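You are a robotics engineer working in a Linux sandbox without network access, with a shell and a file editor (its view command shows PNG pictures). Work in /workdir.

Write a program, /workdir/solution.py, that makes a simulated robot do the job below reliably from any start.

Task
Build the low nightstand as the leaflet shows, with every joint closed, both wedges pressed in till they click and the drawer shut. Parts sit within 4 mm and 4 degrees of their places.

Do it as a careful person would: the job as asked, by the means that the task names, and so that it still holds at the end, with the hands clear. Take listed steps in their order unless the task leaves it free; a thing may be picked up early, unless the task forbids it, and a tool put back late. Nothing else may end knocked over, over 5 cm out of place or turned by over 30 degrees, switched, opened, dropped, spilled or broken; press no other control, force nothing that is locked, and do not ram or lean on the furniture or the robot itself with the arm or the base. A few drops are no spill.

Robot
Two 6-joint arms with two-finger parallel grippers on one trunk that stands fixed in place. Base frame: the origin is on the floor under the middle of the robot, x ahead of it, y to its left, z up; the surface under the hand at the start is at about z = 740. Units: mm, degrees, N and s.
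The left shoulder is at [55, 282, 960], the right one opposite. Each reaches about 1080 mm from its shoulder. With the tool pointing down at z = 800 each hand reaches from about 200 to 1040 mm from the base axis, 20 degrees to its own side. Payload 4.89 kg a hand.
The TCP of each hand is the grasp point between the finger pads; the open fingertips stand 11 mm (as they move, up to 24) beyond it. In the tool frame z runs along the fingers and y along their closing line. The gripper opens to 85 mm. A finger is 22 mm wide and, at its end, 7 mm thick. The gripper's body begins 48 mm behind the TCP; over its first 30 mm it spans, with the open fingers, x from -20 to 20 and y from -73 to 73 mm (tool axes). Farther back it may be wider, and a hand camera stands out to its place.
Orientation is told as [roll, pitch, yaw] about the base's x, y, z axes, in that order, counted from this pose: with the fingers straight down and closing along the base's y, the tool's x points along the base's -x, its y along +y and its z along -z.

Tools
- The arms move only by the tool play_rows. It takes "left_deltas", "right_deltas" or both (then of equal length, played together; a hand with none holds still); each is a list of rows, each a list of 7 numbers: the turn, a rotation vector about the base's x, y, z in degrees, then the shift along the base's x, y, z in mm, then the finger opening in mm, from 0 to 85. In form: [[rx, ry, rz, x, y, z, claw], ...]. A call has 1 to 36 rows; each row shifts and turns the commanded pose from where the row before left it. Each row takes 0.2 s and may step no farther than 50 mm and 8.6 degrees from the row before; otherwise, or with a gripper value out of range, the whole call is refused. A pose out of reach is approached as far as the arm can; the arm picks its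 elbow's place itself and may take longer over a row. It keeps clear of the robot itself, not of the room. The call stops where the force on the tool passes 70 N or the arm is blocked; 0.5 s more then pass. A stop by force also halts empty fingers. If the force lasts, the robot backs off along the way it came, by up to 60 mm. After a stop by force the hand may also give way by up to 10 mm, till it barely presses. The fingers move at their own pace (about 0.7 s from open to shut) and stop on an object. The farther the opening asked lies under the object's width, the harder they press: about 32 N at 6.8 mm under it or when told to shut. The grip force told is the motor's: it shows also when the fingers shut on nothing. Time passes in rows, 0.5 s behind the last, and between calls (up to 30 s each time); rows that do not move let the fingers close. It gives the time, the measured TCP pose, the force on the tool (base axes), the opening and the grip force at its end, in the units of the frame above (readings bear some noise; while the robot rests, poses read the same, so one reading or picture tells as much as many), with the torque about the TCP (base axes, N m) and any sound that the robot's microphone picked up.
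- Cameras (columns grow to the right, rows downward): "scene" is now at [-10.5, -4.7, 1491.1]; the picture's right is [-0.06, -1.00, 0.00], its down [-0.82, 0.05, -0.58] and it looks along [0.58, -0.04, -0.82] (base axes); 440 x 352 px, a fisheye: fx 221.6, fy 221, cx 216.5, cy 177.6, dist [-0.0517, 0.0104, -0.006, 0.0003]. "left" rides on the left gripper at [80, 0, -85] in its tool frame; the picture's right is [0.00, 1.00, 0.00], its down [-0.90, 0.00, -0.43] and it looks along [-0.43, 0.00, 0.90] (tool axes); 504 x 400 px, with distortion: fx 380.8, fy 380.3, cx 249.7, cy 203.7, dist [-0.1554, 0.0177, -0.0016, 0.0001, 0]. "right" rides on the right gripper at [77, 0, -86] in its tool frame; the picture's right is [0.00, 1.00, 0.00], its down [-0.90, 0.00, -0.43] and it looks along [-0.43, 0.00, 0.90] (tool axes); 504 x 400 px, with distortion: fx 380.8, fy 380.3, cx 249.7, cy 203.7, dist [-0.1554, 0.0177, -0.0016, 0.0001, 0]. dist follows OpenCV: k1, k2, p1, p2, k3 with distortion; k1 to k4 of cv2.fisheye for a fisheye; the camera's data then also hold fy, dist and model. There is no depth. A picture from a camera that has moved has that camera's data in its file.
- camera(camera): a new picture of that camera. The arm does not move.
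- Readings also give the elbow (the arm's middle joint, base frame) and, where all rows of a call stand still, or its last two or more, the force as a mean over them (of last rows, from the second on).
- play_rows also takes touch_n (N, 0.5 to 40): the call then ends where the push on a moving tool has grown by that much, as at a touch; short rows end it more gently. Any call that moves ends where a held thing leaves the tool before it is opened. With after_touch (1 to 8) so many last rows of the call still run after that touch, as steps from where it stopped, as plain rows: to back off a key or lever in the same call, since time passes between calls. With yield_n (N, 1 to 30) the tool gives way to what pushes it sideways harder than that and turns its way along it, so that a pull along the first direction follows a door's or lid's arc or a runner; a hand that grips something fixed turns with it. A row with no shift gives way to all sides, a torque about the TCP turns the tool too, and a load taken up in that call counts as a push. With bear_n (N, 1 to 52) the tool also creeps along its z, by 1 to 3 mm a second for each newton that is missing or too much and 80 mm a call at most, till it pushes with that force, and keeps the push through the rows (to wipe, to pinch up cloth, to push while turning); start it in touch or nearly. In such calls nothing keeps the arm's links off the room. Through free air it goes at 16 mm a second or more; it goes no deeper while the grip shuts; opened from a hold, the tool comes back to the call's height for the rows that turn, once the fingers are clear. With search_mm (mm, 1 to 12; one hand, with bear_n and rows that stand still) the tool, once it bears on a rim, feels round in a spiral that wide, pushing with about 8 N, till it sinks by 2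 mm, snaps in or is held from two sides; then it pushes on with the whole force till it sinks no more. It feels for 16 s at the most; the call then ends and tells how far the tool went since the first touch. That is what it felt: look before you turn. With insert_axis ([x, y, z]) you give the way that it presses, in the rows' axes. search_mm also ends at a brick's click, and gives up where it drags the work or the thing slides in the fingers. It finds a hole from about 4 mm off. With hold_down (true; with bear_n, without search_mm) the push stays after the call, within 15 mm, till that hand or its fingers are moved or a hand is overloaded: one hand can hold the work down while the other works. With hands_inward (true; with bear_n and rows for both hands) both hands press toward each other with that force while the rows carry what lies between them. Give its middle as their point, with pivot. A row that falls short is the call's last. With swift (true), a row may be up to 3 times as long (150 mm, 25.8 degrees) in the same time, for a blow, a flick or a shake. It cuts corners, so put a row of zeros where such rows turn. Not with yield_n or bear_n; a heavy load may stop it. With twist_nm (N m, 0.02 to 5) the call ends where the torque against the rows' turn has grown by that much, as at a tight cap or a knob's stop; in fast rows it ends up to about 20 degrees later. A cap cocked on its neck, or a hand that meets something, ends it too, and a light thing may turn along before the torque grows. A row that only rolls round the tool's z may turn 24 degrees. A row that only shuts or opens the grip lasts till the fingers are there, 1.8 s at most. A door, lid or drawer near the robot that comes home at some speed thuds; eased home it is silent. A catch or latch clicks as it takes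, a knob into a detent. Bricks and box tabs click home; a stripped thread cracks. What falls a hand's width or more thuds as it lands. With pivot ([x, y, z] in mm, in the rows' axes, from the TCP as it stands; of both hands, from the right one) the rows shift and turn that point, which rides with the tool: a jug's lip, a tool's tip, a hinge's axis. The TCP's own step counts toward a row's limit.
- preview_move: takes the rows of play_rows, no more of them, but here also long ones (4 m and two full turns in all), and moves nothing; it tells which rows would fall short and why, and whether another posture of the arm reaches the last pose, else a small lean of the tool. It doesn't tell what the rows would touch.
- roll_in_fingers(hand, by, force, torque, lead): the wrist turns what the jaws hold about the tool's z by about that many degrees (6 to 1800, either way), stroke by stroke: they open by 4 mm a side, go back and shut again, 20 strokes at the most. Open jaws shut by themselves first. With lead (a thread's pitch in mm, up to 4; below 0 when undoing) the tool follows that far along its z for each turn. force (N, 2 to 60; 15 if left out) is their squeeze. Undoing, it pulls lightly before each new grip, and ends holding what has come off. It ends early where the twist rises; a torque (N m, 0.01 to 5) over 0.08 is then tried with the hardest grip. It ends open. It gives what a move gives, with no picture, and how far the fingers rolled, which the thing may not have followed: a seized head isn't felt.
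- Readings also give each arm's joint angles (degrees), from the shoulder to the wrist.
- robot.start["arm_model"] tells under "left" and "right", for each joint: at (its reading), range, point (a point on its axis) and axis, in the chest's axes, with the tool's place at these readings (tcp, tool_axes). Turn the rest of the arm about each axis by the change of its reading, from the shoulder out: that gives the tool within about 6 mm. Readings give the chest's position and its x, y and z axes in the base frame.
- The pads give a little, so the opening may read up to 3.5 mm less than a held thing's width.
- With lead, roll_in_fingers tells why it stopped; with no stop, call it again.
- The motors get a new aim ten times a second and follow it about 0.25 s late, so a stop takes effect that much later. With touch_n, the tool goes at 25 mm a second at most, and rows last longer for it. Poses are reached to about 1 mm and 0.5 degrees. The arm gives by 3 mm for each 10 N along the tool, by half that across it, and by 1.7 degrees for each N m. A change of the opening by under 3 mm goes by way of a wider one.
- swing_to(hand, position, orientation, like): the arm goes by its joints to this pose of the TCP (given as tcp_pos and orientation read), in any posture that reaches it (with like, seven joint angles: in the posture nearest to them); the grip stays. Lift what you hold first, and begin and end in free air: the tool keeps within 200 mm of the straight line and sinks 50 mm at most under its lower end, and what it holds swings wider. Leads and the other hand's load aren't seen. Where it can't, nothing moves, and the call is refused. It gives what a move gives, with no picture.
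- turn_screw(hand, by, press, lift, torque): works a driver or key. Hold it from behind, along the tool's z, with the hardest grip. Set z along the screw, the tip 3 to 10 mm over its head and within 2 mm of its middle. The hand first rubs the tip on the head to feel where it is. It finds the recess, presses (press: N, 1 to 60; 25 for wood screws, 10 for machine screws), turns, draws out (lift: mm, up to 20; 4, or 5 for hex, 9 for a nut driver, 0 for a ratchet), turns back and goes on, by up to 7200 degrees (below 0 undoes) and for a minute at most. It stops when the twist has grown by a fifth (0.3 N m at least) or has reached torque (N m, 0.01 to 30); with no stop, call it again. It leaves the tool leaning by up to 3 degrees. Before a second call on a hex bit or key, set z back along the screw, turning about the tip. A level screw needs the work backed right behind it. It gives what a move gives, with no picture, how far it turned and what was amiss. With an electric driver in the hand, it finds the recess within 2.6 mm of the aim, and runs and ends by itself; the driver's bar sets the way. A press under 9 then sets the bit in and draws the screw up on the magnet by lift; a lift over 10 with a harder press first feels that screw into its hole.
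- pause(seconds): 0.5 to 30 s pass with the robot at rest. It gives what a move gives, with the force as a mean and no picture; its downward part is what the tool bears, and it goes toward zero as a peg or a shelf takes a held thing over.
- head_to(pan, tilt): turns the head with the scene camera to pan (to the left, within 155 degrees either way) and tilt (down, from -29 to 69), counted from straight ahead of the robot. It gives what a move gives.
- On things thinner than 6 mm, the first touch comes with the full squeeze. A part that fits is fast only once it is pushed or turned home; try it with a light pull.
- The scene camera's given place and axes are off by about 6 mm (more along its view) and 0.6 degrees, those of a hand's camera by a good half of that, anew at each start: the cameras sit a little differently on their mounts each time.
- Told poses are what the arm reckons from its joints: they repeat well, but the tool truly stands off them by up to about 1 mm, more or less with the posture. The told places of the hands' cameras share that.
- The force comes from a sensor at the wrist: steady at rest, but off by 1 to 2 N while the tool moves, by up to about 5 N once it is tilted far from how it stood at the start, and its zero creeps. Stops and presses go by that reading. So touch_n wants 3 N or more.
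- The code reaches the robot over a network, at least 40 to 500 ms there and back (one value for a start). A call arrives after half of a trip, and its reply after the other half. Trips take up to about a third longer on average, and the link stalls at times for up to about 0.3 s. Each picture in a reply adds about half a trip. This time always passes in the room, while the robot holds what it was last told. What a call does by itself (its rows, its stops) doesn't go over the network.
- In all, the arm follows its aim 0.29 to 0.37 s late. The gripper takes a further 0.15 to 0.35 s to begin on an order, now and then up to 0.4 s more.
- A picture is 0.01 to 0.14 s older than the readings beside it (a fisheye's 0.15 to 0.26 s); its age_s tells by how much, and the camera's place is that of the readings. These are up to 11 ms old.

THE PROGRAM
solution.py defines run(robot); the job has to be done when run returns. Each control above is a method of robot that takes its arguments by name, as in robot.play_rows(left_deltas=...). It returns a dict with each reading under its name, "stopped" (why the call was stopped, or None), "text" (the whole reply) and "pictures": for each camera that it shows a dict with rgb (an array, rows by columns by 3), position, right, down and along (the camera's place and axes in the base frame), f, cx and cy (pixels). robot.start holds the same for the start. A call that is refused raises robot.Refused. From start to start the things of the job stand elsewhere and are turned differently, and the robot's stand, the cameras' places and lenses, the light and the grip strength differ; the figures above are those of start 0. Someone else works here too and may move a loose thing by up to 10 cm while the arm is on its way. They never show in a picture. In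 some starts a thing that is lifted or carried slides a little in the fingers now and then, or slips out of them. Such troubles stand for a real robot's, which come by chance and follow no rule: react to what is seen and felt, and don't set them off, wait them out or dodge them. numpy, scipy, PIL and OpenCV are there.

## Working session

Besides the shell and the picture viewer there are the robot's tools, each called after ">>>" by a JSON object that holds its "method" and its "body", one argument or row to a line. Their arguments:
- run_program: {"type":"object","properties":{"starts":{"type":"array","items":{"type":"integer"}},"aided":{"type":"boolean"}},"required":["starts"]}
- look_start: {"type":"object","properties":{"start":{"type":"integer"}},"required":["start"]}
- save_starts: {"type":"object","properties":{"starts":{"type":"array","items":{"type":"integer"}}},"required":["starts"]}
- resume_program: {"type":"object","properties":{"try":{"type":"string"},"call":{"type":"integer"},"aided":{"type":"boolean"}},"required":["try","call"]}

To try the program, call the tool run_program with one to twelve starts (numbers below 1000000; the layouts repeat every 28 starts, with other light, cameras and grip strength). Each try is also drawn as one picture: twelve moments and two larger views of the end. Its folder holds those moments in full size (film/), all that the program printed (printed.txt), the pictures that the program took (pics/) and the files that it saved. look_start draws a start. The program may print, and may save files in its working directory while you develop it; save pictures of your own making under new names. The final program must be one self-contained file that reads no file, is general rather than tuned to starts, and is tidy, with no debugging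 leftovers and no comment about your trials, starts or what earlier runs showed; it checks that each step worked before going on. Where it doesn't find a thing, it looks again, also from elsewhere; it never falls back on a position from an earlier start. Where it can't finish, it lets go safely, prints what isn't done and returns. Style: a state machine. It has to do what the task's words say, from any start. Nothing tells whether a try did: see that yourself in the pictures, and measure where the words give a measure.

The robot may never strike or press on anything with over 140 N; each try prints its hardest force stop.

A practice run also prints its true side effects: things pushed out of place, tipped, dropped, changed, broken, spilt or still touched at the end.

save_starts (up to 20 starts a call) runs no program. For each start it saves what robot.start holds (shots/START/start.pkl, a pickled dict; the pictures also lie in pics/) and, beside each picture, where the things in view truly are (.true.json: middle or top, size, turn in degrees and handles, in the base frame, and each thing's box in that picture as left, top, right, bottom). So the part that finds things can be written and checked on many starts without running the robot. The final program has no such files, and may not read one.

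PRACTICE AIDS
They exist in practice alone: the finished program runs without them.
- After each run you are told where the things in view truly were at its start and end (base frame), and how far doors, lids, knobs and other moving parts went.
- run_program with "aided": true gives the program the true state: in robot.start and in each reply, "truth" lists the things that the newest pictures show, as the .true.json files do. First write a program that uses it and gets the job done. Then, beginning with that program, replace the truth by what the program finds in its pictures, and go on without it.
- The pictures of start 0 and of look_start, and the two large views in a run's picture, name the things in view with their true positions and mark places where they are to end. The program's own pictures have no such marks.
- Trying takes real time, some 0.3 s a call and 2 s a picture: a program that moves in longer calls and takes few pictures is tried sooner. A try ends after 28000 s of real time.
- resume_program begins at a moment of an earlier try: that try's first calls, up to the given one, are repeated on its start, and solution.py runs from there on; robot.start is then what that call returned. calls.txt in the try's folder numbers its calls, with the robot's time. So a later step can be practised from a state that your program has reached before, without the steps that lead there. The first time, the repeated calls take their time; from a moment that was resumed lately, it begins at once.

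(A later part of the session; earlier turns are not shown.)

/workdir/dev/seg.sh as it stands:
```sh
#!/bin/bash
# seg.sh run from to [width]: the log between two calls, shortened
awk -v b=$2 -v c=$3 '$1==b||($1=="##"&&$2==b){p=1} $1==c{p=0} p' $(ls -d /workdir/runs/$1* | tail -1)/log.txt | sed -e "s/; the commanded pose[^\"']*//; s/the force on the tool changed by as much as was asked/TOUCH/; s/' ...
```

```bash
cd /workdir; cat dev/env.py; for s in 0 2 4 6; do echo == $s; dev/seg.sh 037_start$s 27 200 150 | cut -c1-150 | grep -v "^$" | awk 'NR>5' | tail -16; done
```

```text
import sys, os, pickle, glob, json, time
os.environ['OMP_NUM_THREADS'] = '1'
for _f in sorted(glob.glob('/workdir/src/*.py')):
    exec(compile(open(_f).read(), _f, 'exec'))
np.set_printoptions(suppress=True, linewidth=200, precision=2)
def draw(v, things, all_things=None, sc=2, span=2):
    im = cv2.resize(np.ascontiguousarray(v.rgb[:, :, ::-1]), None, fx=sc, fy=sc, interpolation=cv2.INTER_CUBIC)
    for t in things:
        m = EdgeMatch(v, t, all_things or things, span)
        for p, o, w in zip(m.pixels, m.offsets, m.weights):
            c = (255, 0, 0) if w < .2 else (0, 255, 0) if abs(o) < .7 else (0, 0, 255)
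            cv2.circle(im, tuple(np.round(((p + .5) * sc - .5) * 16).astype(int)), 14, c, -1, cv2.LINE_AA, 4)
    return np.ascontiguousarray(im[::-1, ::-1]) if not v.fisheye else im
def mosaic(ims, n, path):
    ims = list(ims)
    while len(ims) % n: ims.append(np.zeros_like(ims[0]))
    cv2.imwrite(path, np.vstack([np.hstack(ims[i:i+n]) for i in range(0, len(ims), n)]))
def load_survey(d):
    start, out = pickle.load(open(f'{d}/survey.pkl', 'rb'))
    class R: pass
    R.start = start
    b = Bench(R); views = []; truth = {}
    for side, reading, r in out:
        h = getattr(b, side)
        for k in b.hands: k.read(reading)
        v = View(r['pictures'][side], h); v.screens = h.screens(h.pose) + h.other.screens(); views.append(v)
        for t in r.get('truth', []): truth[(t['name'], tuple(t['centre']))] = t
    return b, views, list(truth.values())
def load_view(b, path):
    """a picture of a run as a View of the bench's hand"""
    pic = json.load(open(path.replace('.png', '.json'))); pic['rgb'] = cv2.imread(path)[:, :, ::-1].copy()
    h = b.left if 'left' in os.path.basename(path) else b.right
    v = View(pic, h); v.screens = h.screens(v.told @ inv(h.mount)); return v
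_cwd = os.getcwd(); os.chdir('/tmp'); exec(open('/workdir/dev/hook.py').read()); os.chdir(_cwd)
def log(*a): print(*a)
def rel(a, b):
    d = inv(a) @ b
    return np.r_[d[:3, 3], turn_vector(d[:3, :3])].round(2)
def state(run, n, tag=''):
    return load_state(None, sorted(glob.glob(f'/workdir/runs/{run}*/state_{n:04d}_{tag}*.pkl'), key=os.path.getmtime)[-1])
def pic(run, n):
    d = sorted(glob.glob(f'/workdir/runs/{run}*'))[-1]
    calls = [int(l.split()[0]) for l in open(d + '/log.txt') if ' camera{' in l]
    files = sorted([f for f in glob.glob(d + '/pics/*.png') if not os.path.basename(f).startswith('000')], key=lambda f: int(os.path.basename(f).split('_')[0]))
    return files[len(files) - len(calls) + calls.index(n)]
== 0
33  Lx1 d=[0.0 0.0 0.0] c=14 -> [875.2 92.4 864.3] [1.1 -0.2 0.1] F[-0.1 0.5 0.3] M[-0.07 0.02 0.0] w=14.4 g=0.2 
34  Lx3 d=[0.0 0.0 0.0] c=14 -> [875.2 92.4 864.2] [1.1 -0.1 0.1] F[0.2 0.6 0.5] M[-0.08 0.04 0.02] w=14.4 g=0.0 
35 T25} Lx6 d=[-0.0 -0.4 45.0] c=14 -> [875.8 90.2 909.0] [0.1 -0.1 0.1] F[0.4 0.2 0.4] M[-0.02 0.09 0.0] w=14.4 g=0.0 
36  Lx14 d=[-376.5 290.8 220.8] c=14 -> [498.6 380.7 1129.5] [0.0 -0.2 0.1] F[0.8 0.3 0.6] M[-0.03 0.14 0.01] w=14.4 g=0.0 
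37  Rx19 d=[188.5 686.5 -153.3] c=85 -> [669.2 86.5 975.4] [-0.4 -24.5 1.6] F[-0.8 -0.1 1.2] M[0.06 -0.05 -0.01] w=85.1 g=0.1 
39  Rx9 d=[121.9 -197.6 0.6] c=85 -> [791.4 -111.5 976.7] [0.0 -24.7 61.3] F[-1.1 0.3 0.0] M[-0.02 -0.19 -0.05] w=85.1 g=0.0 
41  Rx15 d=[-310.5 -488.4 153.1] c=85 -> [480.6 -600.0 1129.5] [0.2 0.0 0.2] F[1.2 0.1 1.0] M[0.0 0.16 0.01] w=85.1 g=0.0 
42  Lx10 d=[310.5 -174.6 -91.8] c=85 -> [809.9 205.9 1038.1] [-0.1 -6.4 -51.3] F[0.1 1.0 0.2] M[-0.14 0.02 -0.02] w=85.1 g=0.0 
44  Lx10 d=[-310.6 175.3 91.7] c=85 -> [499.1 382.3 1129.9] [-0.2 0.0 -0.2] F[0.0 0.6 0.4] M[-0.07 0.0 0.01] w=85.1 g=0.0 
45  Rx22 d=[376.4 695.9 -250.3] c=16 -> [858.0 95.8 879.6] [0.1 -30.0 -0.2] F[-1.3 0.1 1.4] M[0.03 -0.08 -0.02] w=16.0 g=0.1 
47 T12} Rx9 d=[33.3 0.4 -57.8] c=16 -> [890.8 95.6 821.6] [0.2 -30.0 -0.2] F[-1.2 1.2 2.1] M[-0.13 -0.01 -0.09] w=16.0 g=0.1 
48  Rx1 d=[0.0 0.0 0.0] c=0 -> [890.7 96.7 821.3] [0.4 -30.0 -0.6] F[-1.4 3.2 0.7] M[0.01 -0.09 0.05] w=8.0 g=31.4 
49  Rx5 d=[0.0 0.0 40.0] c=0 -> [890.8 95.9 861.3] [0.1 -29.9 -0.7] F[0.0 1.0 -0.4] M[-0.08 0.06 -0.09] w=8.0 g=31.7 
51  Lx11 d=[204.0 -210.3 -218.9] c=85 -> [702.5 172.1 911.2] [0.1 -52.7 -21.0] F[1.2 3.5 -0.3] M[-0.27 0.02 -0.43] w=85.1 g=0.0 
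== 2
33  Lx3 d=[0.0 0.0 0.0] c=14 -> [875.9 95.9 856.3] [0.2 0.1 -0.2] F[-0.3 0.3 0.1] M[-0.06 -0.05 0.01] w=14.4 g=0.0 
34 T25} Lx6 d=[0.0 0.0 45.0] c=14 -> [875.9 95.9 901.5] [0.2 0.0 -0.3] F[-0.4 0.2 -0.3] M[-0.03 -0.08 0.0] w=14.4 g=0.2 
35  Lx15 d=[-376.7 283.2 228.8] c=14 -> [498.8 379.5 1130.7] [-0.3 -0.2 0.2] F[-0.3 0.1 -0.2] M[-0.02 -0.05 0.02] w=14.4 g=0.0 
36  Rx15 d=[310.6 492.7 -153.4] c=85 -> [790.0 -106.2 976.0] [-0.1 -24.6 61.8] F[0.0 0.0 0.0] M[0.03 0.02 -0.08] w=85.1 g=0.1 
38  Rx15 d=[-310.6 -492.9 153.8] c=85 -> [480.2 -598.5 1130.4] [-0.1 0.2 0.2] F[0.2 -0.4 -0.2] M[0.05 0.02 0.01] w=85.1 g=0.1 
39  Lx10 d=[308.5 -169.1 -94.0] c=85 -> [808.2 209.6 1036.1] [-0.1 -6.4 -51.1] F[-0.4 0.2 0.3] M[-0.04 -0.07 0.0] w=85.1 g=0.0 
41  Lx10 d=[-309.2 169.5 94.1] c=85 -> [498.8 379.8 1130.6] [0.0 0.1 0.2] F[0.0 0.6 0.1] M[-0.08 0.0 0.01] w=85.1 g=0.1 
42  Rx19 d=[188.6 689.4 -154.1] c=85 -> [668.5 91.6 975.5] [-0.2 -24.6 1.3] F[0.3 0.4 0.3] M[0.0 0.1 -0.07] w=85.1 g=0.0 
44  Rx7 d=[189.4 6.1 -96.5] c=24 -> [858.5 96.6 879.1] [0.1 -30.0 0.2] F[0.3 0.4 -0.2] M[-0.03 0.07 -0.08] w=23.6 g=0.0 
46 T12} Rx9 d=[33.2 0.3 -57.3] c=24 -> [892.0 96.5 821.5] [0.1 -30.0 -0.3] F[0.8 0.3 -0.4] M[-0.01 0.12 -0.07] w=23.6 g=0.1 
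47  Rx1 d=[0.0 0.0 0.0] c=0 -> [891.8 96.5 821.5] [0.1 -30.0 -0.2] F[0.7 0.5 -0.2] M[-0.06 0.12 -0.07] w=8.0 g=20.4 
48  Rx5 d=[0.0 0.0 40.0] c=0 -> [891.5 96.7 861.4] [0.1 -29.9 -0.3] F[1.0 -0.1 -2.6] M[0.03 0.08 -0.05] w=8.0 g=20.1 
50  Lx12 d=[383.2 -177.0 -106.4] c=85 -> [882.3 202.1 1023.3] [0.2 -12.8 -81.3] F[-0.2 0.2 -0.1] M[-0.04 -0.01 0.01] w=85.1 g=0.1 
== 4
41  Lx1 d=[0.0 0.0 0.0] c=14 -> [887.1 140.0 864.1] [-0.1 0.1 -0.1] F[0.0 0.0 0.0] M[-0.01 0.0 0.01] w=14.3 g=0.1 
42  Lx3 d=[0.0 0.0 0.0] c=14 -> [887.1 140.0 864.1] [-0.1 0.1 -0.1] F[0.0 -0.5 0.1] M[0.08 0.01 0.01] w=14.3 g=0.1 
43 T25} Lx6 d=[0.1 0.1 45.0] c=14 -> [887.5 140.0 909.0] [-0.1 0.1 -0.1] F[0.3 -0.1 -0.1] M[0.01 0.05 0.01] w=14.3 g=0.0 
44  Lx13 d=[-85.9 110.1 127.3] c=85 -> [801.5 250.1 1036.8] [0.4 -6.8 -48.1] F[-0.1 0.0 0.3] M[0.0 -0.01 0.01] w=85.1 g=0.0 
46  Lx9 d=[-302.7 129.1 93.4] c=85 -> [498.9 378.9 1129.5] [-0.1 -0.2 -0.2] F[0.6 -0.5 0.0] M[0.08 0.09 0.01] w=85.1 g=0.0 
47  Rx16 d=[317.0 532.7 -152.8] c=85 -> [797.0 -65.8 975.4] [0.2 -24.4 63.4] F[0.2 -1.0 0.2] M[0.07 0.06 -0.02] w=85.1 g=0.0 
49  Rx5 d=[-89.4 79.7 0.2] c=85 -> [708.1 13.4 976.1] [-0.1 -24.5 33.8] F[0.2 -2.4 -0.1] M[0.23 0.03 0.07] w=85.1 g=0.0 
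51  Rx17 d=[-228.2 -612.2 153.7] c=85 -> [479.7 -598.4 1130.1] [0.4 -0.1 0.1] F[0.1 0.2 -0.3] M[-0.03 0.02 -0.04] w=85.1 g=0.2 
52  Lx8 d=[181.0 -165.6 -153.5] c=85 -> [679.4 213.6 976.2] [0.0 -23.9 -18.2] F[0.1 1.0 -0.6] M[-0.14 -0.01 -0.06] w=85.1 g=0.1 
54  Lx15 d=[173.4 153.4 -0.1] c=85 -> [853.4 366.8 976.7] [0.1 -24.9 -78.7] F[-0.2 2.1 0.7] M[-0.26 -0.04 0.0] w=85.1 g=0.1 
56  Lx12 d=[-354.9 12.3 154.3] c=85 -> [498.7 379.0 1129.8] [0.0 0.0 0.3] F[0.0 -0.5 -0.2] M[0.06 0.0 0.01] w=85.1 g=0.1 
57  Rx23 d=[343.3 739.0 -238.8] c=34 -> [822.2 140.9 891.7] [-0.2 -29.8 -0.2] F[0.5 -2.5 0.9] M[0.22 0.12 0.14] w=33.9 g=0.0 
59 T12} Rx9 d=[34.3 -0.3 -58.0] c=34 -> [856.7 140.5 833.8] [-0.1 -30.3 -0.2] F[0.8 -2.0 1.6] M[0.15 0.21 0.13] w=33.6 g=0.1 
60  Rx1 d=[0.0 0.0 0.0] c=0 -> [856.7 140.6 834.0] [-0.1 -30.3 -0.2] F[1.0 -2.5 1.4] M[0.18 0.19 0.15] w=8.1 g=23.9 
61  Rx5 d=[0.0 0.0 40.0] c=0 -> [857.0 140.2 873.3] [-0.1 -30.2 -0.2] F[0.5 -1.9 0.2] M[0.15 0.22 0.09] w=8.1 g=23.6 
63  Lx11 d=[263.6 -85.0 -201.1] c=85 -> [761.6 293.8 929.8] [-0.2 -52.3 -48.3] F[-0.3 4.1 -0.6] M[-0.41 -0.08 -0.29] w=85.1 g=0.0 
== 6
33  Lx3 d=[0.0 0.0 0.0] c=12 -> [754.0 -79.6 816.9] [-0.2 0.0 -89.7] F[0.2 -0.4 -0.4] M[0.07 0.03 0.0] w=12.1 g=0.0 
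34  Lx1 d=[0.0 0.0 0.0] c=7 -> [753.9 -79.7 815.9] [-0.2 0.0 -89.7] F[-0.1 -0.3 0.0] M[0.05 -0.02 0.0] w=6.8 g=0.0 
35 T25} Lx6 d=[0.2 0.0 45.0] c=7 -> [754.0 -79.8 861.6] [-0.2 0.0 -89.7] F[0.5 0.1 -0.4] M[-0.02 0.08 -0.02] w=6.8 g=0.0 
36  Lx9 d=[-187.9 135.5 115.2] c=85 -> [565.4 55.9 977.2] [0.1 -24.7 -35.6] F[-0.9 0.4 0.7] M[-0.03 -0.15 0.03] w=84.8 g=0.0 
38  Lx9 d=[202.7 10.8 59.4] c=85 -> [768.7 67.0 1035.5] [0.0 -6.7 -96.3] F[0.1 0.1 -0.3] M[-0.02 0.01 -0.01] w=84.8 g=0.0 
40  Lx14 d=[-267.6 313.8 93.8] c=85 -> [500.9 380.5 1129.1] [-0.1 0.1 0.2] F[0.6 -0.1 -0.1] M[0.02 0.08 0.01] w=84.8 g=0.0 
41  Rx10 d=[144.5 327.6 -152.7] c=85 -> [624.9 -273.3 976.1] [-0.2 -24.2 56.3] F[2.3 1.4 0.1] M[-0.14 0.34 0.04] w=85.1 g=0.0 
43  Rx22 d=[129.8 233.0 -127.2] c=32 -> [754.3 -40.2 849.4] [0.0 -30.4 -91.9] F[-3.7 -2.2 0.1] M[0.29 -0.54 0.29] w=32.0 g=0.0 
45 T12} Rx9 d=[-2.0 -32.1 -58.1] c=32 -> [752.8 -72.4 790.9] [-0.2 -29.9 -90.9] F[-3.4 -2.7 0.6] M[0.38 -0.5 0.29] w=32.0 g=0.0 
46  Rx1 d=[0.0 0.0 0.0] c=0 -> [752.8 -72.3 791.0] [-0.1 -29.9 -90.8] F[-3.4 -2.2 0.7] M[0.31 -0.5 0.28] w=5.9 g=29.3 
47  Rx5 d=[0.0 0.0 40.0] c=0 -> [752.4 -72.7 830.8] [-0.1 -29.8 -90.9] F[-3.0 -2.5 0.2] M[0.32 -0.45 0.25] w=5.9 g=29.0 
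```

View /workdir/runs/037_start7/film.png

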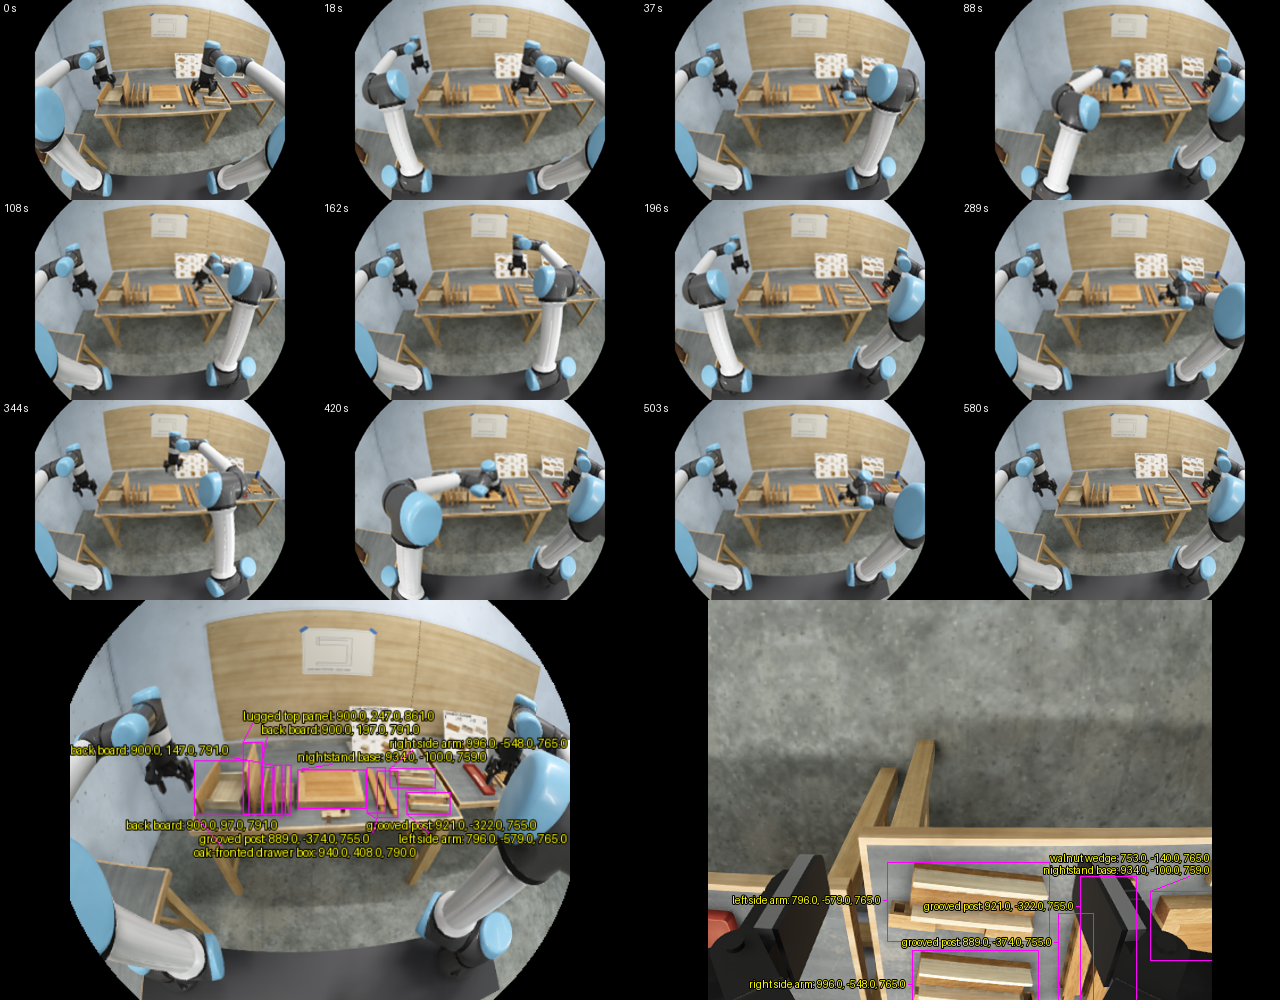

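```bash
cd /workdir; cat dev/cal.py; dev/seg.sh 037_start7 27 60 150; dev/seg.sh 037_start11 27 60 150; nproc; uptime
```

```text
exec(open('/workdir/dev/env.py').read())
def survey_views(run):
    B = state(run, 26, 'CHOOSE'); b = B.bench
    d = sorted(glob.glob(f'/workdir/runs/{run}'))[-1]
    calls = [int(l.split()[0]) for l in open(d + '/log.txt') if ' camera{' in l]
    return B, b, [load_view(b, pic(run, n)) for n in calls if n <= 26]
def truth_at_start(s):
    out = {}
    for f in glob.glob(f'/workdir/shots/{s}/pics/*.true.json'):
        d = json.load(open(f))
        for t in (d['things'] if isinstance(d, dict) else d): out[t['name'], tuple(t['centre'])] = t
    return list(out.values())
def redo(run):
    global overview
    B, b, views = survey_views(run); old = [h.mount_error for h in b.hands]
    for h in b.hands: h.mount_error = np.zeros(6)
    for v in views: v.correct(np.zeros(6))
    overview = lambda bench: list(views)
    t0 = time.process_time(); survey(b); t = time.process_time() - t0
    truth = truth_at_start(int(run.split('start')[1]) % 28); errs = []
    for th in b.things:
        ts = [q for q in truth if th.name.split()[-1] in q['name']]
        if ts: 
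            e = min((th.middle - q['centre'] for q in ts), key=norm)
            if norm(e) < 30: errs.append(e[:2])
    print(run, '%.0fs' % t, 'change', np.abs(np.subtract([h.mount_error for h in b.hands], old)).max(1).round(1), 'n', len(errs), 'mean', np.mean(errs, 0).round(1), 'max', np.abs(errs).max(0).round(1),
          'support', ' '.join('%.0f' % (100 * support([v], b.things, b.things)[1]) for v in views), flush=True)
if __name__ == '__main__' and len(sys.argv) > 1:
    for r in sys.argv[1:]: redo(r)
27  Lx15 d=[253.9 -460.7 -270.0] c=32 -> [753.3 -81.6 859.8] [-0.3 0.1 -89.2] F[0.3 0.1 0.2] M[-0.01 0.05 0.01] w=32.1 g=0.0 
29 T12} Lx9 d=[-1.3 1.0 -65.0] c=32 -> [752.3 -80.6 794.9] [0.1 0.0 -89.1] F[0.7 0.2 -0.6] M[-0.02 0.09 0.0] w=32.1 g=0.1 
30  Lx1 d=[0.0 0.0 0.0] c=0 -> [752.4 -80.6 795.0] [0.1 0.0 -89.2] F[0.7 -0.4 -0.2] M[0.06 0.05 0.0] w=6.0 g=40.0 
31  Lx5 d=[0.0 0.0 40.0] c=0 -> [752.0 -80.5 834.6] [0.1 0.0 -89.1] F[0.0 -0.5 0.1] M[0.07 0.01 0.0] w=6.0 g=40.2 
32  Lx1 d=[5.0 0.0 0.0] c=0 -> [757.1 -80.4 834.4] [0.1 0.0 -89.1] F[0.6 -0.3 -0.3] M[0.02 0.09 0.01] w=6.0 g=40.1 
33  Lx1 d=[0.0 0.0 0.0] c=12 -> [757.0 -80.4 834.5] [0.1 0.0 -89.1] F[0.2 0.0 -0.2] M[0.0 0.04 0.0] w=12.0 g=0.0 
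34  Lx3 d=[0.0 0.0 0.0] c=12 -> [757.0 -80.4 834.5] [0.1 0.0 -89.1] F[0.2 -0.4 -0.1] M[0.05 0.04 0.01] w=12.0 g=0.1 
35  Lx1 d=[0.0 0.0 0.0] c=7 -> [757.0 -80.4 834.5] [0.1 0.0 -89.1] F[0.2 -0.4 -0.1] M[0.04 0.04 0.01] w=6.9 g=0.0 
36 T25} Lx6 d=[0.0 0.0 45.0] c=7 -> [757.4 -80.7 879.7] [0.1 0.0 -89.1] F[-0.3 -0.6 -0.4] M[0.08 -0.03 0.0] w=6.9 g=0.0 
37  Lx15 d=[-258.3 459.9 250.2] c=7 -> [498.8 380.2 1129.9] [0.0 0.0 -0.3] F[0.6 0.3 -0.2] M[-0.05 0.09 0.01] w=6.9 g=0.0 
38  Rx15 d=[46.5 535.9 -153.5] c=85 -> [526.1 -62.9 975.0] [-0.3 -24.4 -3.8] F[-1.5 1.4 -0.1] M[-0.17 -0.19 -0.04] w=85.2 g=0.1 
40  Rx15 d=[-46.4 -536.3 154.7] c=85 -> [479.3 -599.7 1130.3] [0.4 -0.2 0.0] F[0.9 -0.2 -0.4] M[0.02 0.13 0.01] w=85.2 g=0.0 
41  Lx10 d=[197.4 -325.6 -93.7] c=85 -> [696.5 53.4 1036.2] [0.2 -6.2 -65.5] F[-0.1 -0.1 0.1] M[0.0 0.0 0.0] w=85.2 g=0.1 
43  Lx10 d=[-197.7 325.7 93.9] c=85 -> [498.2 380.1 1130.4] [-0.4 -0.3 0.0] F[0.7 -0.6 0.1] M[0.1 0.08 0.01] w=85.2 g=0.1 
44  Rx13 d=[261.5 289.2 -154.5] c=85 -> [740.6 -310.1 974.9] [-0.1 -24.6 86.0] F[0.3 -0.1 -0.4] M[0.04 0.05 0.03] w=85.2 g=0.1 
46  Rx10 d=[-27.3 210.0 91.6] c=85 -> [713.3 -100.3 1066.7] [0.0 11.7 26.0] F[1.1 -1.4 1.3] M[0.23 0.1 -0.07] w=85.2 g=0.0 
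48  Rx14 d=[-233.8 -499.2 62.6] c=85 -> [479.7 -599.9 1129.9] [0.2 -0.2 0.2] F[0.8 0.2 0.1] M[-0.02 0.13 0.01] w=85.2 g=0.1 
49  Lx10 d=[70.4 -325.2 -154.0] c=85 -> [569.3 54.6 975.9] [0.0 -24.2 -35.2] F[-0.4 1.0 0.4] M[-0.13 0.0 -0.06] w=85.2 g=0.0 
51  Lx10 d=[-70.3 324.6 154.3] c=85 -> [498.8 379.4 1130.1] [0.0 -0.4 -0.1] F[0.4 -0.4 0.5] M[0.06 0.06 0.0] w=85.2 g=0.0 
52  Rx9 d=[107.9 253.4 -154.2] c=85 -> [587.6 -346.2 975.1] [-0.4 -24.1 8.0] F[-0.9 0.7 1.0] M[-0.09 -0.05 -0.02] w=85.2 g=0.2 
54  Rx13 d=[249.9 -114.2 60.2] c=85 -> [837.1 -460.3 1035.8] [0.2 -6.7 98.2] F[0.5 -0.2 0.5] M[0.01 0.07 0.01] w=85.2 g=0.1 
56  Rx13 d=[-68.3 139.9 31.1] c=85 -> [769.2 -320.5 1067.1] [-0.2 11.5 7.6] F[0.8 -1.7 -0.1] M[0.24 0.1 -0.07] w=85.2 g=0.0 
58  Rx14 d=[16.6 235.7 -92.0] c=85 -> [786.5 -84.6 974.9] [-0.1 -24.6 -81.9] F[0.7 -0.9 -0.2] M[0.12 0.07 -0.03] w=85.2 g=0.1 
27  Lx15 d=[253.1 -459.9 -269.0] c=32 -> [753.8 -79.2 860.2] [0.1 0.0 -88.8] F[-0.1 0.2 0.4] M[-0.01 -0.01 0.02] w=32.0 g=0.0 
29 T12} Lx9 d=[-0.0 -0.5 -65.8] c=32 -> [754.0 -80.1 794.6] [0.1 0.0 -89.8] F[-0.2 0.0 0.6] M[0.01 -0.04 0.01] w=32.0 g=0.0 
30  Lx1 d=[0.0 0.0 0.0] c=0 -> [753.7 -80.1 794.4] [0.0 0.0 -89.8] F[-1.6 -0.3 0.8] M[0.06 0.0 0.02] w=6.1 g=36.3 
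31  Lx5 d=[0.0 0.0 40.0] c=0 -> [753.6 -79.9 834.8] [0.1 0.0 -89.8] F[0.2 -0.3 -0.3] M[0.05 0.02 0.01] w=6.1 g=36.0 
32  Lx4 d=[30.0 0.0 0.0] c=0 -> [783.3 -80.6 834.7] [0.1 0.0 -89.8] F[-0.7 -0.2 -0.4] M[0.02 -0.11 0.02] w=6.1 g=36.1 
33  Lx1 d=[0.0 0.0 0.0] c=12 -> [783.3 -80.5 834.7] [0.1 0.0 -89.8] F[-0.4 0.0 -0.1] M[-0.02 -0.06 0.02] w=12.0 g=0.0 
34  Lx3 d=[0.0 0.0 0.0] c=12 -> [783.3 -80.5 834.7] [0.1 0.0 -89.8] F[-0.5 -0.1 -0.2] M[0.02 -0.07 0.0] w=12.0 g=0.1 
35  Lx1 d=[0.0 0.0 0.0] c=7 -> [783.3 -80.5 834.7] [0.1 0.0 -89.8] F[-0.3 -0.4 0.1] M[0.05 -0.06 0.01] w=6.7 g=0.1 
36 T25} Lx6 d=[-0.1 -0.0 45.0] c=7 -> [783.5 -80.5 879.8] [0.1 0.0 -89.8] F[-0.1 -0.5 -0.7] M[0.09 -0.02 -0.01] w=6.7 g=0.0 
37  Lx9 d=[-190.6 132.2 96.3] c=85 -> [592.7 52.7 976.0] [-0.1 -24.7 -34.8] F[0.8 -1.3 -0.1] M[0.19 0.12 0.01] w=85.1 g=0.1 
39  Lx10 d=[-91.7 328.2 154.1] c=85 -> [501.2 380.5 1129.9] [-0.2 0.0 0.2] F[-0.3 -0.3 0.0] M[0.06 -0.03 0.0] w=85.1 g=0.0 
40  Rx12 d=[93.1 420.7 -153.7] c=85 -> [573.4 -181.5 975.7] [-0.1 -24.4 25.1] F[0.0 -0.2 -0.6] M[0.07 -0.02 0.05] w=85.1 g=0.0 
42  Rx12 d=[-93.3 -419.7 153.8] c=85 -> [479.8 -601.0 1129.7] [0.1 -0.1 -0.2] F[0.5 -0.5 -0.6] M[0.06 0.1 0.01] w=85.1 g=0.1 
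43  Lx13 d=[294.0 -313.4 -93.8] c=85 -> [795.7 67.0 1035.5] [0.1 -6.6 -94.6] F[0.2 -0.3 0.2] M[0.05 0.02 0.0] w=85.1 g=0.0 
45  Lx13 d=[-294.5 314.0 94.6] c=85 -> [500.4 381.1 1130.9] [-0.5 0.0 0.0] F[0.3 -0.4 0.5] M[0.08 0.06 0.01] w=85.1 g=0.1 
46  Rx15 d=[253.9 522.3 -63.2] c=85 -> [733.9 -78.7 1066.3] [-0.1 11.5 -4.6] F[0.1 0.2 -0.1] M[-0.02 0.02 0.0] w=85.1 g=0.0 
48  Rx17 d=[111.1 -137.1 -31.0] c=85 -> [844.5 -216.1 1035.7] [-0.1 -6.6 114.9] F[-0.1 0.0 -0.2] M[0.01 0.01 0.0] w=85.1 g=0.1 
50  Rx24 d=[-168.4 82.8 -59.9] c=85 -> [676.6 -132.7 975.8] [0.1 -24.5 -51.9] F[0.2 0.5 0.7] M[0.01 0.07 -0.02] w=85.1 g=0.0 
52  Rx23 d=[173.5 -412.7 -0.0] c=85 -> [849.8 -546.2 975.9] [-0.1 -24.8 97.8] F[0.6 -0.8 -0.9] M[0.13 0.1 0.06] w=85.1 g=0.0 
54  Rx13 d=[-260.8 198.2 -0.3] c=85 -> [588.9 -347.9 975.4] [-0.1 -24.3 8.1] F[-0.1 0.3 0.0] M[-0.03 0.01 0.01] w=85.1 g=0.0 
56  Rx5 d=[46.4 -110.6 -0.1] c=85 -> [635.7 -458.6 975.3] [0.2 -24.7 37.5] F[-0.5 -0.6 -0.9] M[0.1 -0.08 0.03] w=85.1 g=0.0 
58  Rx18 d=[151.0 371.8 0.2] c=85 -> [786.3 -86.2 975.8] [0.2 -24.5 -81.9] F[0.0 0.5 1.0] M[0.02 0.0 0.0] w=85.1 g=0.1 
2
 01:09:01 up 16:21,  0 users,  load average: 0.52, 2.50, 7.26
```

```bash
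cd /workdir; cat src/c_vision.py
```

```text
# ---------------------------------------------------------------------------
# Seeing: the edges of known shapes are fitted to the pictures
# ---------------------------------------------------------------------------
WAYS = 8   # the directions of edges that are told apart


def edge_strengths(tones):
    """For each of the directions, how strongly each pixel shows an edge that runs so."""
    gx, gy = cv2.Sobel(tones, -1, 1, 0) / 8, cv2.Sobel(tones, -1, 0, 1) / 8
    xx, xy, yy = (gx * gx).sum(2), (gx * gy).sum(2), (gy * gy).sum(2)
    angles = np.arange(WAYS, dtype=np.float32)[:, None, None] * np.float32(2 * np.pi / WAYS)
    mean, swing = (xx + yy) / 2 + 1e-8, (xx - yy) / 2 * np.cos(angles) + xy * np.sin(angles)
    return np.maximum(np.sqrt(np.abs(mean - swing)) - np.sqrt(np.abs(mean + swing)), 0)


def way_of(directions):
    return np.round(np.arctan2(directions[:, 1], directions[:, 0]) / np.pi * WAYS).astype(int) % WAYS


class View:
    """A picture, the lens that took it and where that stood."""

    def __init__(self, picture, hand=None):
        axes = np.column_stack([picture["right"], picture["down"], picture["along"]])
        self.told = frame(Rotation.from_matrix(axes).as_matrix(), picture["position"])
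        self.hand, self.own_error = hand, np.zeros(6)
        self.spread = ONLOOKER_SPREAD if hand and hand.other.load else VIEW_SPREAD
        self.pose = self.told @ small_move(hand.mount_error) if hand else self.told
        self.focal = np.array([picture["f"], picture.get("fy", picture["f"])])
        self.centre = np.array([picture["cx"], picture["cy"]])
        self.dist = np.array(picture["dist"], float)
        self.fisheye = picture.get("model") == "fisheye"
        self.rgb = np.asarray(picture["rgb"])
        self.size = np.array(self.rgb.shape[1::-1])
        logs = np.log(cv2.GaussianBlur(self.rgb.astype(np.float32), (0, 0), 0.6) + 40)
        self.tones = np.dstack([logs.mean(2), 1.2 * (logs[..., 0] - logs[..., 2]),
                                1.2 * (logs[..., 1] - logs.mean(2))]).astype(np.float32)
        self.screens, self.maps = [], {}

    def from_pose(self, pose):
        """The same lens standing elsewhere."""
        view = copy.copy(self)
        view.pose = pose
        return view

    def correct(self, own_error):
        self.own_error = own_error.copy()
        self.pose = self.told @ small_move(self.hand.mount_error) @ small_move(own_error)

    def settled(self):
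        """The view with its place taken as nearly certain."""
        view = copy.copy(self)
        view.told = self.pose @ inv(small_move(self.hand.mount_error))
        view.own_error, view.spread = np.zeros(6), VIEW_SPREAD / 2
        return view

    def project(self, points):
        """Pixels of points in the base frame, and which of them fall in the picture."""
        q = (points - self.pose[:3, 3]) @ self.pose[:3, :3]
        depth = np.maximum(q[..., 2], 1e-3)
        x, y = q[..., 0] / depth, q[..., 1] / depth
        r2 = x * x + y * y
        if self.fisheye:
            r = np.sqrt(r2) + 1e-9
            angle = np.arctan(r)
            scale = angle * np.polyval([*self.dist[::-1], 1], angle * angle) / r
            flat, fair = np.stack([x * scale, y * scale], -1), r2 < 6
        else:
            k1, k2, p1, p2, k3 = self.dist
            fair, r2 = r2 < 1.3, np.minimum(r2, 1.3)
            scale = 1 + r2 * (k1 + r2 * (k2 + r2 * k3))
            flat = np.stack([x * scale + 2 * p1 * x * y + p2 * (r2 + 2 * x * x),
                             y * scale + 2 * p2 * x * y + p1 * (r2 + 2 * y * y)], -1)
        pixels = flat * self.focal + self.centre
        return pixels, fair & (q[..., 2] > 20) & (pixels > 3).all(-1) & (pixels < self.size - 4).all(-1)

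    def sees(self, points, things):
        """Which points are in the picture and not behind a hand or one of the (shape, pose) things."""
        seen = self.project(points)[1]
        for shape, pose in itertools.chain(things, self.screens):
            if seen.any():
                back = inv(pose)
                seen[seen] = ~shape.hides(place(back, self.pose[:3, 3]), place(back, points[seen]))
        return seen

    def across(self, points, directions):
        """Pixels of edge points, the edges' normals in the picture, and which edges show their length."""
        pixels = self.project(points)[0]
        along = self.project(points + directions)[0] - pixels
        length = norm(along, axis=-1) + 1e-9
        head_on = length * norm(points - self.pose[:3, 3], axis=-1) / self.focal[0] < 0.3
        return pixels, np.stack([-along[..., 1], along[..., 0]], -1) / length[..., None], ~head_on

    def edge_maps(self, blur):
        """For each direction a picture of how well an edge that runs so shows within so many pixels."""
        if blur not in self.maps:
            self.maps[blur] = np.array([cv2.blur(cv2.dilate((255 * edges / (edges + 0.02)).astype(np.uint8),
                                                            np.ones((blur, blur))), (blur, blur))
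                                        for edges in edge_strengths(self.tones)])
        return self.maps[blur]

    def find_edges(self, pixels, normals, span):
        """The offset along each normal to the likeliest edge within the span, and its strength."""
        steps = np.arange(-span - 1.5, span + 1.6, 0.5)
        sideways = np.stack([normals[:, 1], -normals[:, 0]], -1)
        grid = (pixels[:, None, None] + steps[None, :, None, None] * normals[:, None, None]
                + np.array([-2.0, -1, 0, 1, 2])[None, None, :, None] * sideways[:, None, None])
        grid = grid.reshape(len(pixels), -1, 2).astype(np.float32)
        profile = cv2.remap(self.tones, grid[..., 0], grid[..., 1], cv2.INTER_CUBIC,
                            borderMode=cv2.BORDER_REPLICATE).reshape(len(pixels), len(steps), 5, 3).mean(2)
        slope = norm(profile[:, 4:] - profile[:, :-4], axis=2) / 2
        before, here, after = slope[:, :-2], slope[:, 1:-1], slope[:, 2:]
        offsets = steps[3:-3]
        score = ((here >= before) & (here > after)) * here / (here + 0.05) * np.exp(-(offsets / span) ** 2)
        rows, best = np.arange(len(pixels)), score.argmax(1)
        before, here, after = before[rows, best], here[rows, best], after[rows, best]
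        fine = 0.25 * (before - after) / np.minimum(before - 2 * here + after, -1e-9)
        return offsets[best] + np.clip(fine, -0.25, 0.25), here * (score[rows, best] > 0)


class Outline:
    """The edge points of a thing that a view should show, with their pixels, the edges' normals there,
    and how far each edge moves along its normal for a shift of the point (px/mm)."""

    def __init__(self, view, thing, things):
        pose, shape = thing.pose, thing.shape
        scale = max(shape.distance(place(inv(pose), view.pose[None, :3, 3]))[0], 110) / view.focal[0]
        local, directions, numbers = shape.edge_points(6 * scale, 2 * scale)
        points = place(pose, local)
        pixels, normals, lengthwise = view.across(points, directions @ pose[:3, :3].T)
        keep = view.sees(points, [(t.shape, t.pose) for t in {thing, *things}]) & lengthwise
        self.points, self.pixels, self.normals = points[keep], pixels[keep], normals[keep]
        self.slopes = np.stack([((view.project(self.points + 0.1 * axis)[0] - self.pixels) * self.normals).sum(1)
                                for axis in np.eye(3)], 1) * 10
        self.bluntness = BLUNTNESS * norm(self.slopes, axis=1)
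        self.shared = (numbers[keep, None] == np.unique(numbers[keep])) * self.bluntness[:, None]

    def weigh(self, slopes, weights):
        """The slopes, transposed and weighted for least squares; the points of one edge share an error."""
        weights = weights / EDGE_NOISE ** 2
        weighted = slopes.T * weights
        return weighted - weighted @ self.shared / (weights @ self.shared ** 2 + 1) @ (self.shared.T * weights)

    def slopes_in(self, pivot):
        """How far the edges move for a small move of the thing, given in the pivot's frame."""
        turning = np.cross(self.points - pivot[:3, 3], self.slopes) * np.radians(1)
        return np.hstack([self.slopes @ pivot[:3, :3], turning @ pivot[:3, :3]])


class EdgeMatch(Outline):
    """An outline with, for each point, the offset to the edge found near it (px) and a weight."""

    def __init__(self, view, thing, things, span):
        super().__init__(view, thing, things)
        self.offsets = self.weights = np.zeros(0)
        if len(self.points):
            span = max(span, 2 * np.median(self.bluntness))
            self.offsets, strength = view.find_edges(self.pixels, self.normals, span)
            self.weights = (np.clip((strength - 0.008) / 0.04, 0, 1)
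                            * np.clip(1 - (self.offsets / max(1.2 * span, 1.5)) ** 2, 0, 1) ** 2)


def whole(thing, things):
    """A thing and what it carries."""
    return [thing] + [other for other in things if other.carrier is thing]


def support(views, members, things):
    """How many edge points of the members the views should show, and the share that they do show."""
    matches = [EdgeMatch(view, member, things, 1.5) for view in views for member in members]
    count = sum(len(match.weights) for match in matches)
    return count, sum(match.weights.sum() for match in matches) / max(count, 1)


RESTING = (30, 30, 0.05, 0.01, 0.01, 15)   # how far a thing on a level surface may be from its guess,
SETTLED = (3, 3, 0.05, 0.01, 0.01, 1.5)    # one that has been seen there before,
SEATED = (1.5, 1.5, 1, 0.6, 0.6, 1)        # one in its joint,
LEANING = (30, 30, 6, 8, 8, 15)            # one that leans on something,
ASKEW = (3, 3, 3, 2, 2, 2)                 # one that has been seen to do so,
HELD = (4, 1, 4, 0.5, 5, 0.5)              # one between the pads, in the tool's axes,
UNSURE = (40, 1, 40, 0.5, 10, 0.5)         # and one that may have been moved just before they shut
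MOUNT_SPREAD = np.array([5, 5, 5, 0.6, 0.6, 0.6])
VIEW_SPREAD = np.array([0.8, 0.8, 0.8, 0.08, 0.08, 0.08])
ONLOOKER_SPREAD = np.array([2.2, 2.2, 2.2, 0.15, 0.15, 0.15])   # of a view, as against the other hand, which is at work
EDGE_NOISE, FEW_POINTS = 1.5, 12
BLUNTNESS = 0.4   # mm by which an eased edge may seem to lie beside its place
SHOWN, FAIRLY_SHOWN, WELL_SHOWN = 0.55, 0.68, 0.75   # shares of its edges that show if a thing is where it should be


def pivot_of(thing):
    """The frame that a thing's leeway is given in."""
    if isinstance(thing.carrier, Hand):
        return thing.carrier.pose @ shift(z=10)
    return frame(thing.carrier and thing.carrier.pose[:3, :3], thing.middle)


def knowledge(view, spreads, things):
    """What a view tells about small moves of the things, whatever its own error: an information matrix."""
    normal = np.zeros((6 * len(spreads) + 6,) * 2)
    for i, thing in enumerate(spreads):
        outline = Outline(view, thing, things)
        slopes = np.zeros((len(outline.points), len(normal)))
        slopes[:, 6 * i:6 * i + 6], slopes[:, -6:] = outline.slopes_in(pivot_of(thing)), outline.slopes_in(view.pose)
        normal += outline.weigh(slopes, np.full(len(slopes), 0.5)) @ slopes
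    return normal[:-6, :-6] - normal[:-6, -6:] @ np.linalg.solve(normal[-6:, -6:] + np.diag(view.spread ** -2), normal[-6:, :-6])


class Question:
    """Where points of the first of some things are, as against the nearest of the others if there are any.
    The rows of scales weigh the directions: each is a direction over the error that it tolerates."""

    def __init__(self, spreads, things, points, scales=np.eye(3)):
        self.spreads, self.things, self.points = spreads, things, np.asarray(points)
        self.known = np.diag(np.concatenate(list(spreads.values())) ** -2.0)
        asked, *others = spreads
        moves = np.zeros((len(points), 3, len(spreads), 6))
        for move, point in zip(moves, self.points):
            nearest = sorted(others, key=lambda other: norm(other.middle - point))[:1]
            for thing, sign in zip([asked, *nearest], (1, -1)):
                axes, lever = pivot_of(thing)[:3, :3], point - pivot_of(thing)[:3, 3]
                move[:, list(spreads).index(thing)] = sign * np.hstack([axes, np.radians(np.cross(axes.T, lever).T)])
        self.moves = (scales @ moves.reshape(len(points), 3, -1)).reshape(-1, len(self.known))

    def add(self, view):
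        self.known = self.known + knowledge(view, self.spreads, self.things)

    def doubt(self, view=None):
        """The uncertainty that is left, or would be with a further view, as a share of what is tolerated."""
        known = self.known + (knowledge(view, self.spreads, self.things) if view else 0)
        return float(np.sqrt(np.sum(self.moves @ inv(known) * self.moves) / len(self.points)))


def fit(views, spreads, things, spans=(4, 3, 2, 1.5, 1.5), calibrate=False):
    """Moves things until their edges lie on those in the views. spreads gives for each of them the
    leeway (mm and degrees) in the axes of its carrier, or else of the room. What a thing carries
    moves with it. With calibrate, the errors of the cameras' mounts are found as well."""
    pivots = {thing: pivot_of(thing) for thing in spreads}
    rests = {thing: inv(pivots[thing]) @ thing.pose for thing in spreads}
    errors = {thing: np.zeros(6) for thing in spreads}
    leeway = dict(spreads)
    for view in views:
        errors[view], leeway[view] = view.own_error.copy(), view.spread
        if calibrate:
            errors[view.hand], leeway[view.hand] = view.hand.mount_error.copy(), MOUNT_SPREAD
    columns = {key: np.arange(6) + 6 * i for i, key in enumerate(errors)}
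    prior = np.concatenate([1.0 / np.square(leeway[key]) for key in errors])
    for span in spans:
        normal, pull = np.diag(prior), -prior * np.concatenate(list(errors.values()))
        for view, thing in itertools.product(views, spreads):
            for member in [t for t in whole(thing, things) if t is thing or t not in spreads]:
                match = EdgeMatch(view, member, things, span)
                by_camera = -match.slopes_in(view.pose)
                keys = [thing, view] + [view.hand] * calibrate
                slopes = np.hstack([match.slopes_in(pivots[thing]), by_camera] + [by_camera] * calibrate)
                weighted, at = match.weigh(slopes, match.weights), np.concatenate([columns[k] for k in keys])
                normal[np.ix_(at, at)] += weighted @ slopes
                pull[at] += weighted @ match.offsets
        step = np.linalg.solve(normal, pull)
        for key in errors:
            errors[key] += step[columns[key]]
        for thing in spreads:
            thing.pose = pivots[thing] @ small_move(errors[thing]) @ rests[thing]
        for view in views:
            if calibrate:
                view.hand.mount_error = errors[view.hand].copy()
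            view.correct(errors[view])


def likely_poses(views, thing, reach, things):
    """The few poses within the reach (in the axes of the thing's pivot) that lay its outline best on edges."""
    pivot, random, outlines = pivot_of(thing), np.random.default_rng(0), [Outline(view, thing, things) for view in views]
    slopes = np.vstack([outline.slopes_in(pivot) for outline in outlines])
    if len(slopes) < FEW_POINTS:
        return []
    some, reach = slice(None, None, len(slopes) // 150 + 1), np.maximum(reach, 0.01)
    moves = random.uniform(-1, 1, (4000, 2, 3)) * random.uniform(0, 1, (4000, 2, 3))
    moves = (moves @ thing.pose[:3, :3].T @ pivot[:3, :3]).reshape(-1, 6) * reach
    for blur, kept in ((9, 40), (5, 25), (3, 3)):
        shifts, scores = pivot @ small_move(moves) @ inv(pivot), -0.03 * norm(moves / reach, axis=1)
        for view, outline in zip(views, outlines):
            pixels, inside = view.project(outline.points[some] @ shifts[:, :3, :3].swapaxes(1, 2) + shifts[:, None, :3, 3])
            columns, rows = np.moveaxis(np.where(inside[..., None], pixels + 0.5, 0).astype(int), -1, 0)
            shown = view.edge_maps(blur)[way_of(outline.normals[some, ::-1] * (1, -1)), rows, columns] / 255
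            scores += ((shown - 0.35) * inside).sum(1) / len(slopes[some])
        order = np.argsort(-scores)[:900]
        if thing.carrier is None:
            order = order[~intrudes(thing, things, shifts[order] @ thing.pose, 1 + blur)]
        metric = np.linalg.cholesky(slopes.T @ slopes / len(slopes) / blur ** 2 + np.diag((reach / 8) ** -2))
        best = []
        while len(order) and len(best) < kept:
            best.append(order[0])
            order = order[norm((moves[order] - moves[order[0]]) @ metric, axis=1) > 8 / blur]
        if not best:
            return []
        moves = np.vstack([moves[best], *(moves[best] + random.normal(0, 0.6, (40, len(best), 6)) @ inv(metric))])
    return list(shifts[best] @ thing.pose)


def intrudes(thing, things, poses=None, depth=3):
    """For each of the poses, or else for its own, whether a thing would reach so far into another."""
    others = [Solids.of(other.shape, other.pose) for other in things if thing not in (other, other.carrier)]
    poses = thing.pose[None] if poses is None else poses
    if not others:
        return np.zeros(len(poses), bool)
    return Solids.of(thing.shape, poses).clearance(Solids.joined(others), 1) < -depth


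Fit = collections.namedtuple("Fit", "merit pose errors count share")


def refit(views, thing, spread, things, guesses=(), enough=1.0):
    """Fits a thing from where it should be and, unless that shows a large enough share of its edges, from the
    guessed poses and from likely ones. Keeps the best fit, and gives the count and the share of its edge points."""
    before, held = thing.pose, isinstance(thing.carrier, Hand)
    loose, tried, first_errors = thing.carrier is None and spread[2] < 1, [], [view.own_error for view in views]
    reach = np.array((90, 0, 90, 0, 25, 0) if held else (110, 110, 0, 0, 0, 25) if loose else 3 * np.array(spread))

    def restore(pose, errors):
        thing.pose = pose
        for view, error in zip(views, errors):
            view.correct(error)

    def fit_from(pose):
        restore(pose, first_errors)
        tried.append(thing.corners)
        fit(views, {thing: spread}, things, (6, 4, 3, 2, 1.5))
        tried.append(thing.corners)
        count, share = support(views, whole(thing, things), things)
        return Fit(count * (share - 0.5) - thing.strayed(before) / 25, thing.pose, [view.own_error for view in views], count, share)

    best, start = fit_from(before), before
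    for _ in range(3 * (best.share < enough)):
        restore(start, first_errors)
        for pose in [*guesses, *likely_poses(views, thing, reach, things)]:
            if all(np.abs(place(pose, thing.shape.corners) - corners).max() > 2 for corners in tried):
                rival = fit_from(pose)
                if rival.merit > best.merit + 0.04 * abs(best.merit) + 1 and not (loose and intrudes(thing, things)):
                    best = rival
        restore(best.pose, best.errors)
        if thing.strayed(start) < 8:
            break
        start = best.pose
    return best.count, best.share


class Plan:
    """What the views show of a level patch of the room, as seen from straight above."""
    CELL = 2.0

    def __init__(self, views, middle, reach, known):
        self.cells = int(reach / self.CELL)
        steps = np.arange(-self.cells, self.cells + 1) * self.CELL
        self.ground = np.stack(np.meshgrid(middle[0] + steps, middle[1] + steps), -1)
        self.views = [(view, self._open_pixels(view, known), self._woodiness(view)) for view in views]
        self.levels = {}

    @staticmethod
    def _open_pixels(view, known):
        mask = np.ones(view.rgb.shape[:2], np.float32)
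        for shape, pose in [(t.shape, t.pose) for t in known] + view.screens:
            for box in shape.boxes:
                corners = place(pose, list(itertools.product(*box)))
                ahead = (corners - view.pose[:3, 3]) @ view.pose[:3, 2] > 15
                if ahead.sum() > 2 and view.project(corners)[1].any():
                    hull = cv2.convexHull(view.project(corners[ahead])[0].clip(-2000, 2000).astype(np.int32))
                    cv2.fillConvexPoly(mask, hull, 0.0)
        return cv2.erode(mask, np.ones((3, 3)))

    @staticmethod
    def _woodiness(view):
        warmth = cv2.GaussianBlur(view.tones[..., 1], (0, 0), 1.0)
        return np.clip((warmth - np.percentile(warmth, 25) - 0.08) / 0.15, 0, 1)

    def level(self, z):
        """Evidence, in the plane at this height, for an edge of each direction, and lastly for wood."""
        z = round(z)
        if z not in self.levels:
            total, weight = np.zeros((WAYS + 1, *self.ground.shape[:2]), np.float32), 0.0
            for view, open_pixels, wood in self.views:
                pixels, inside = view.project(np.dstack([self.ground, np.full(self.ground.shape[:2], z)]))
                pixels = pixels.astype(np.float32)
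                tones, valid, wood = [cv2.remap(image, pixels, None, cv2.INTER_LINEAR)
                                      for image in (view.tones, open_pixels, wood)]
                valid = cv2.erode(valid * inside, np.ones((3, 3)))
                for way, edges in enumerate(edge_strengths(tones)):
                    total[way] += cv2.GaussianBlur(edges / (edges + 0.04), (0, 0), 0.8) * valid
                total[-1] += wood * valid
                weight = weight + valid
            total[:-1] = (total[:-1] + 0.03) / (weight + 0.3)
            total[-1] = (total[-1] + 0.15) / (weight + 0.3)
            self.levels[z] = total
        return self.levels[z]

    def candidates(self, shape, rotation, surface, yaws, count):
        """The likeliest poses of a shape that rests on the surface so turned, and by one of the yaws."""
        lying = frame(rotation, -rotation @ shape.middle)
        lying[2, 3] += surface - place(lying, shape.corners)[:, 2].min()
        size = norm(shape.high - shape.low)
        points, directions, _ = shape.edge_points(size / 22)
        above = place(inv(lying), [0, 0, 1e5])
        shown = ~shape.hides(above, points + 0.8 * lying[2, :3]) & (np.abs(directions @ lying[2, :3]) < 0.5)
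        points, directions = place(lying, points[shown]), directions[shown] @ rotation.T
        tops = place(lying, shape.boxes.mean(2)[:, None] + np.diff(shape.boxes)[:, None, :, 0] * np.array(
            [0.5 * lying[2, :3] + (1 - np.abs(lying[2, :3])) * f for f in np.linspace(-0.4, 0.4, 5)])).reshape(-1, 3)
        margin = int(size / 2 / self.CELL) + 1
        width = 2 * (self.cells - margin) + 1
        found = []
        for yaw in yaws:
            turned = turn(Z * yaw)
            score = np.zeros((width, width), np.float32)
            for group, layers, worth in ((points, way_of(directions @ turned.T), 1.0), (tops, [-1] * len(tops), 0.25)):
                for (x, y, z), layer in zip(group @ turned.T, layers):
                    i, j = margin + round(y / self.CELL), margin + round(x / self.CELL)
                    score += self.level(z)[layer, i:i + width, j:j + width] * (worth / len(group))
            for _ in range(2):
                i, j = np.unravel_index(score.argmax(), score.shape)
                found.append((score[i, j], frame(turned, (*self.ground[i + margin, j + margin], 0)) @ lying))
                score[max(i - 3, 0):i + 4, max(j - 3, 0):j + 4] = 0
        best = []
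        for score, pose in sorted(found, key=lambda entry: -entry[0]):
            if len(best) < count and all(np.abs(place(pose, shape.corners) - place(other, shape.corners)).max() > 14
                                         for _, other in best):
                best.append((score, pose))
        return best
```

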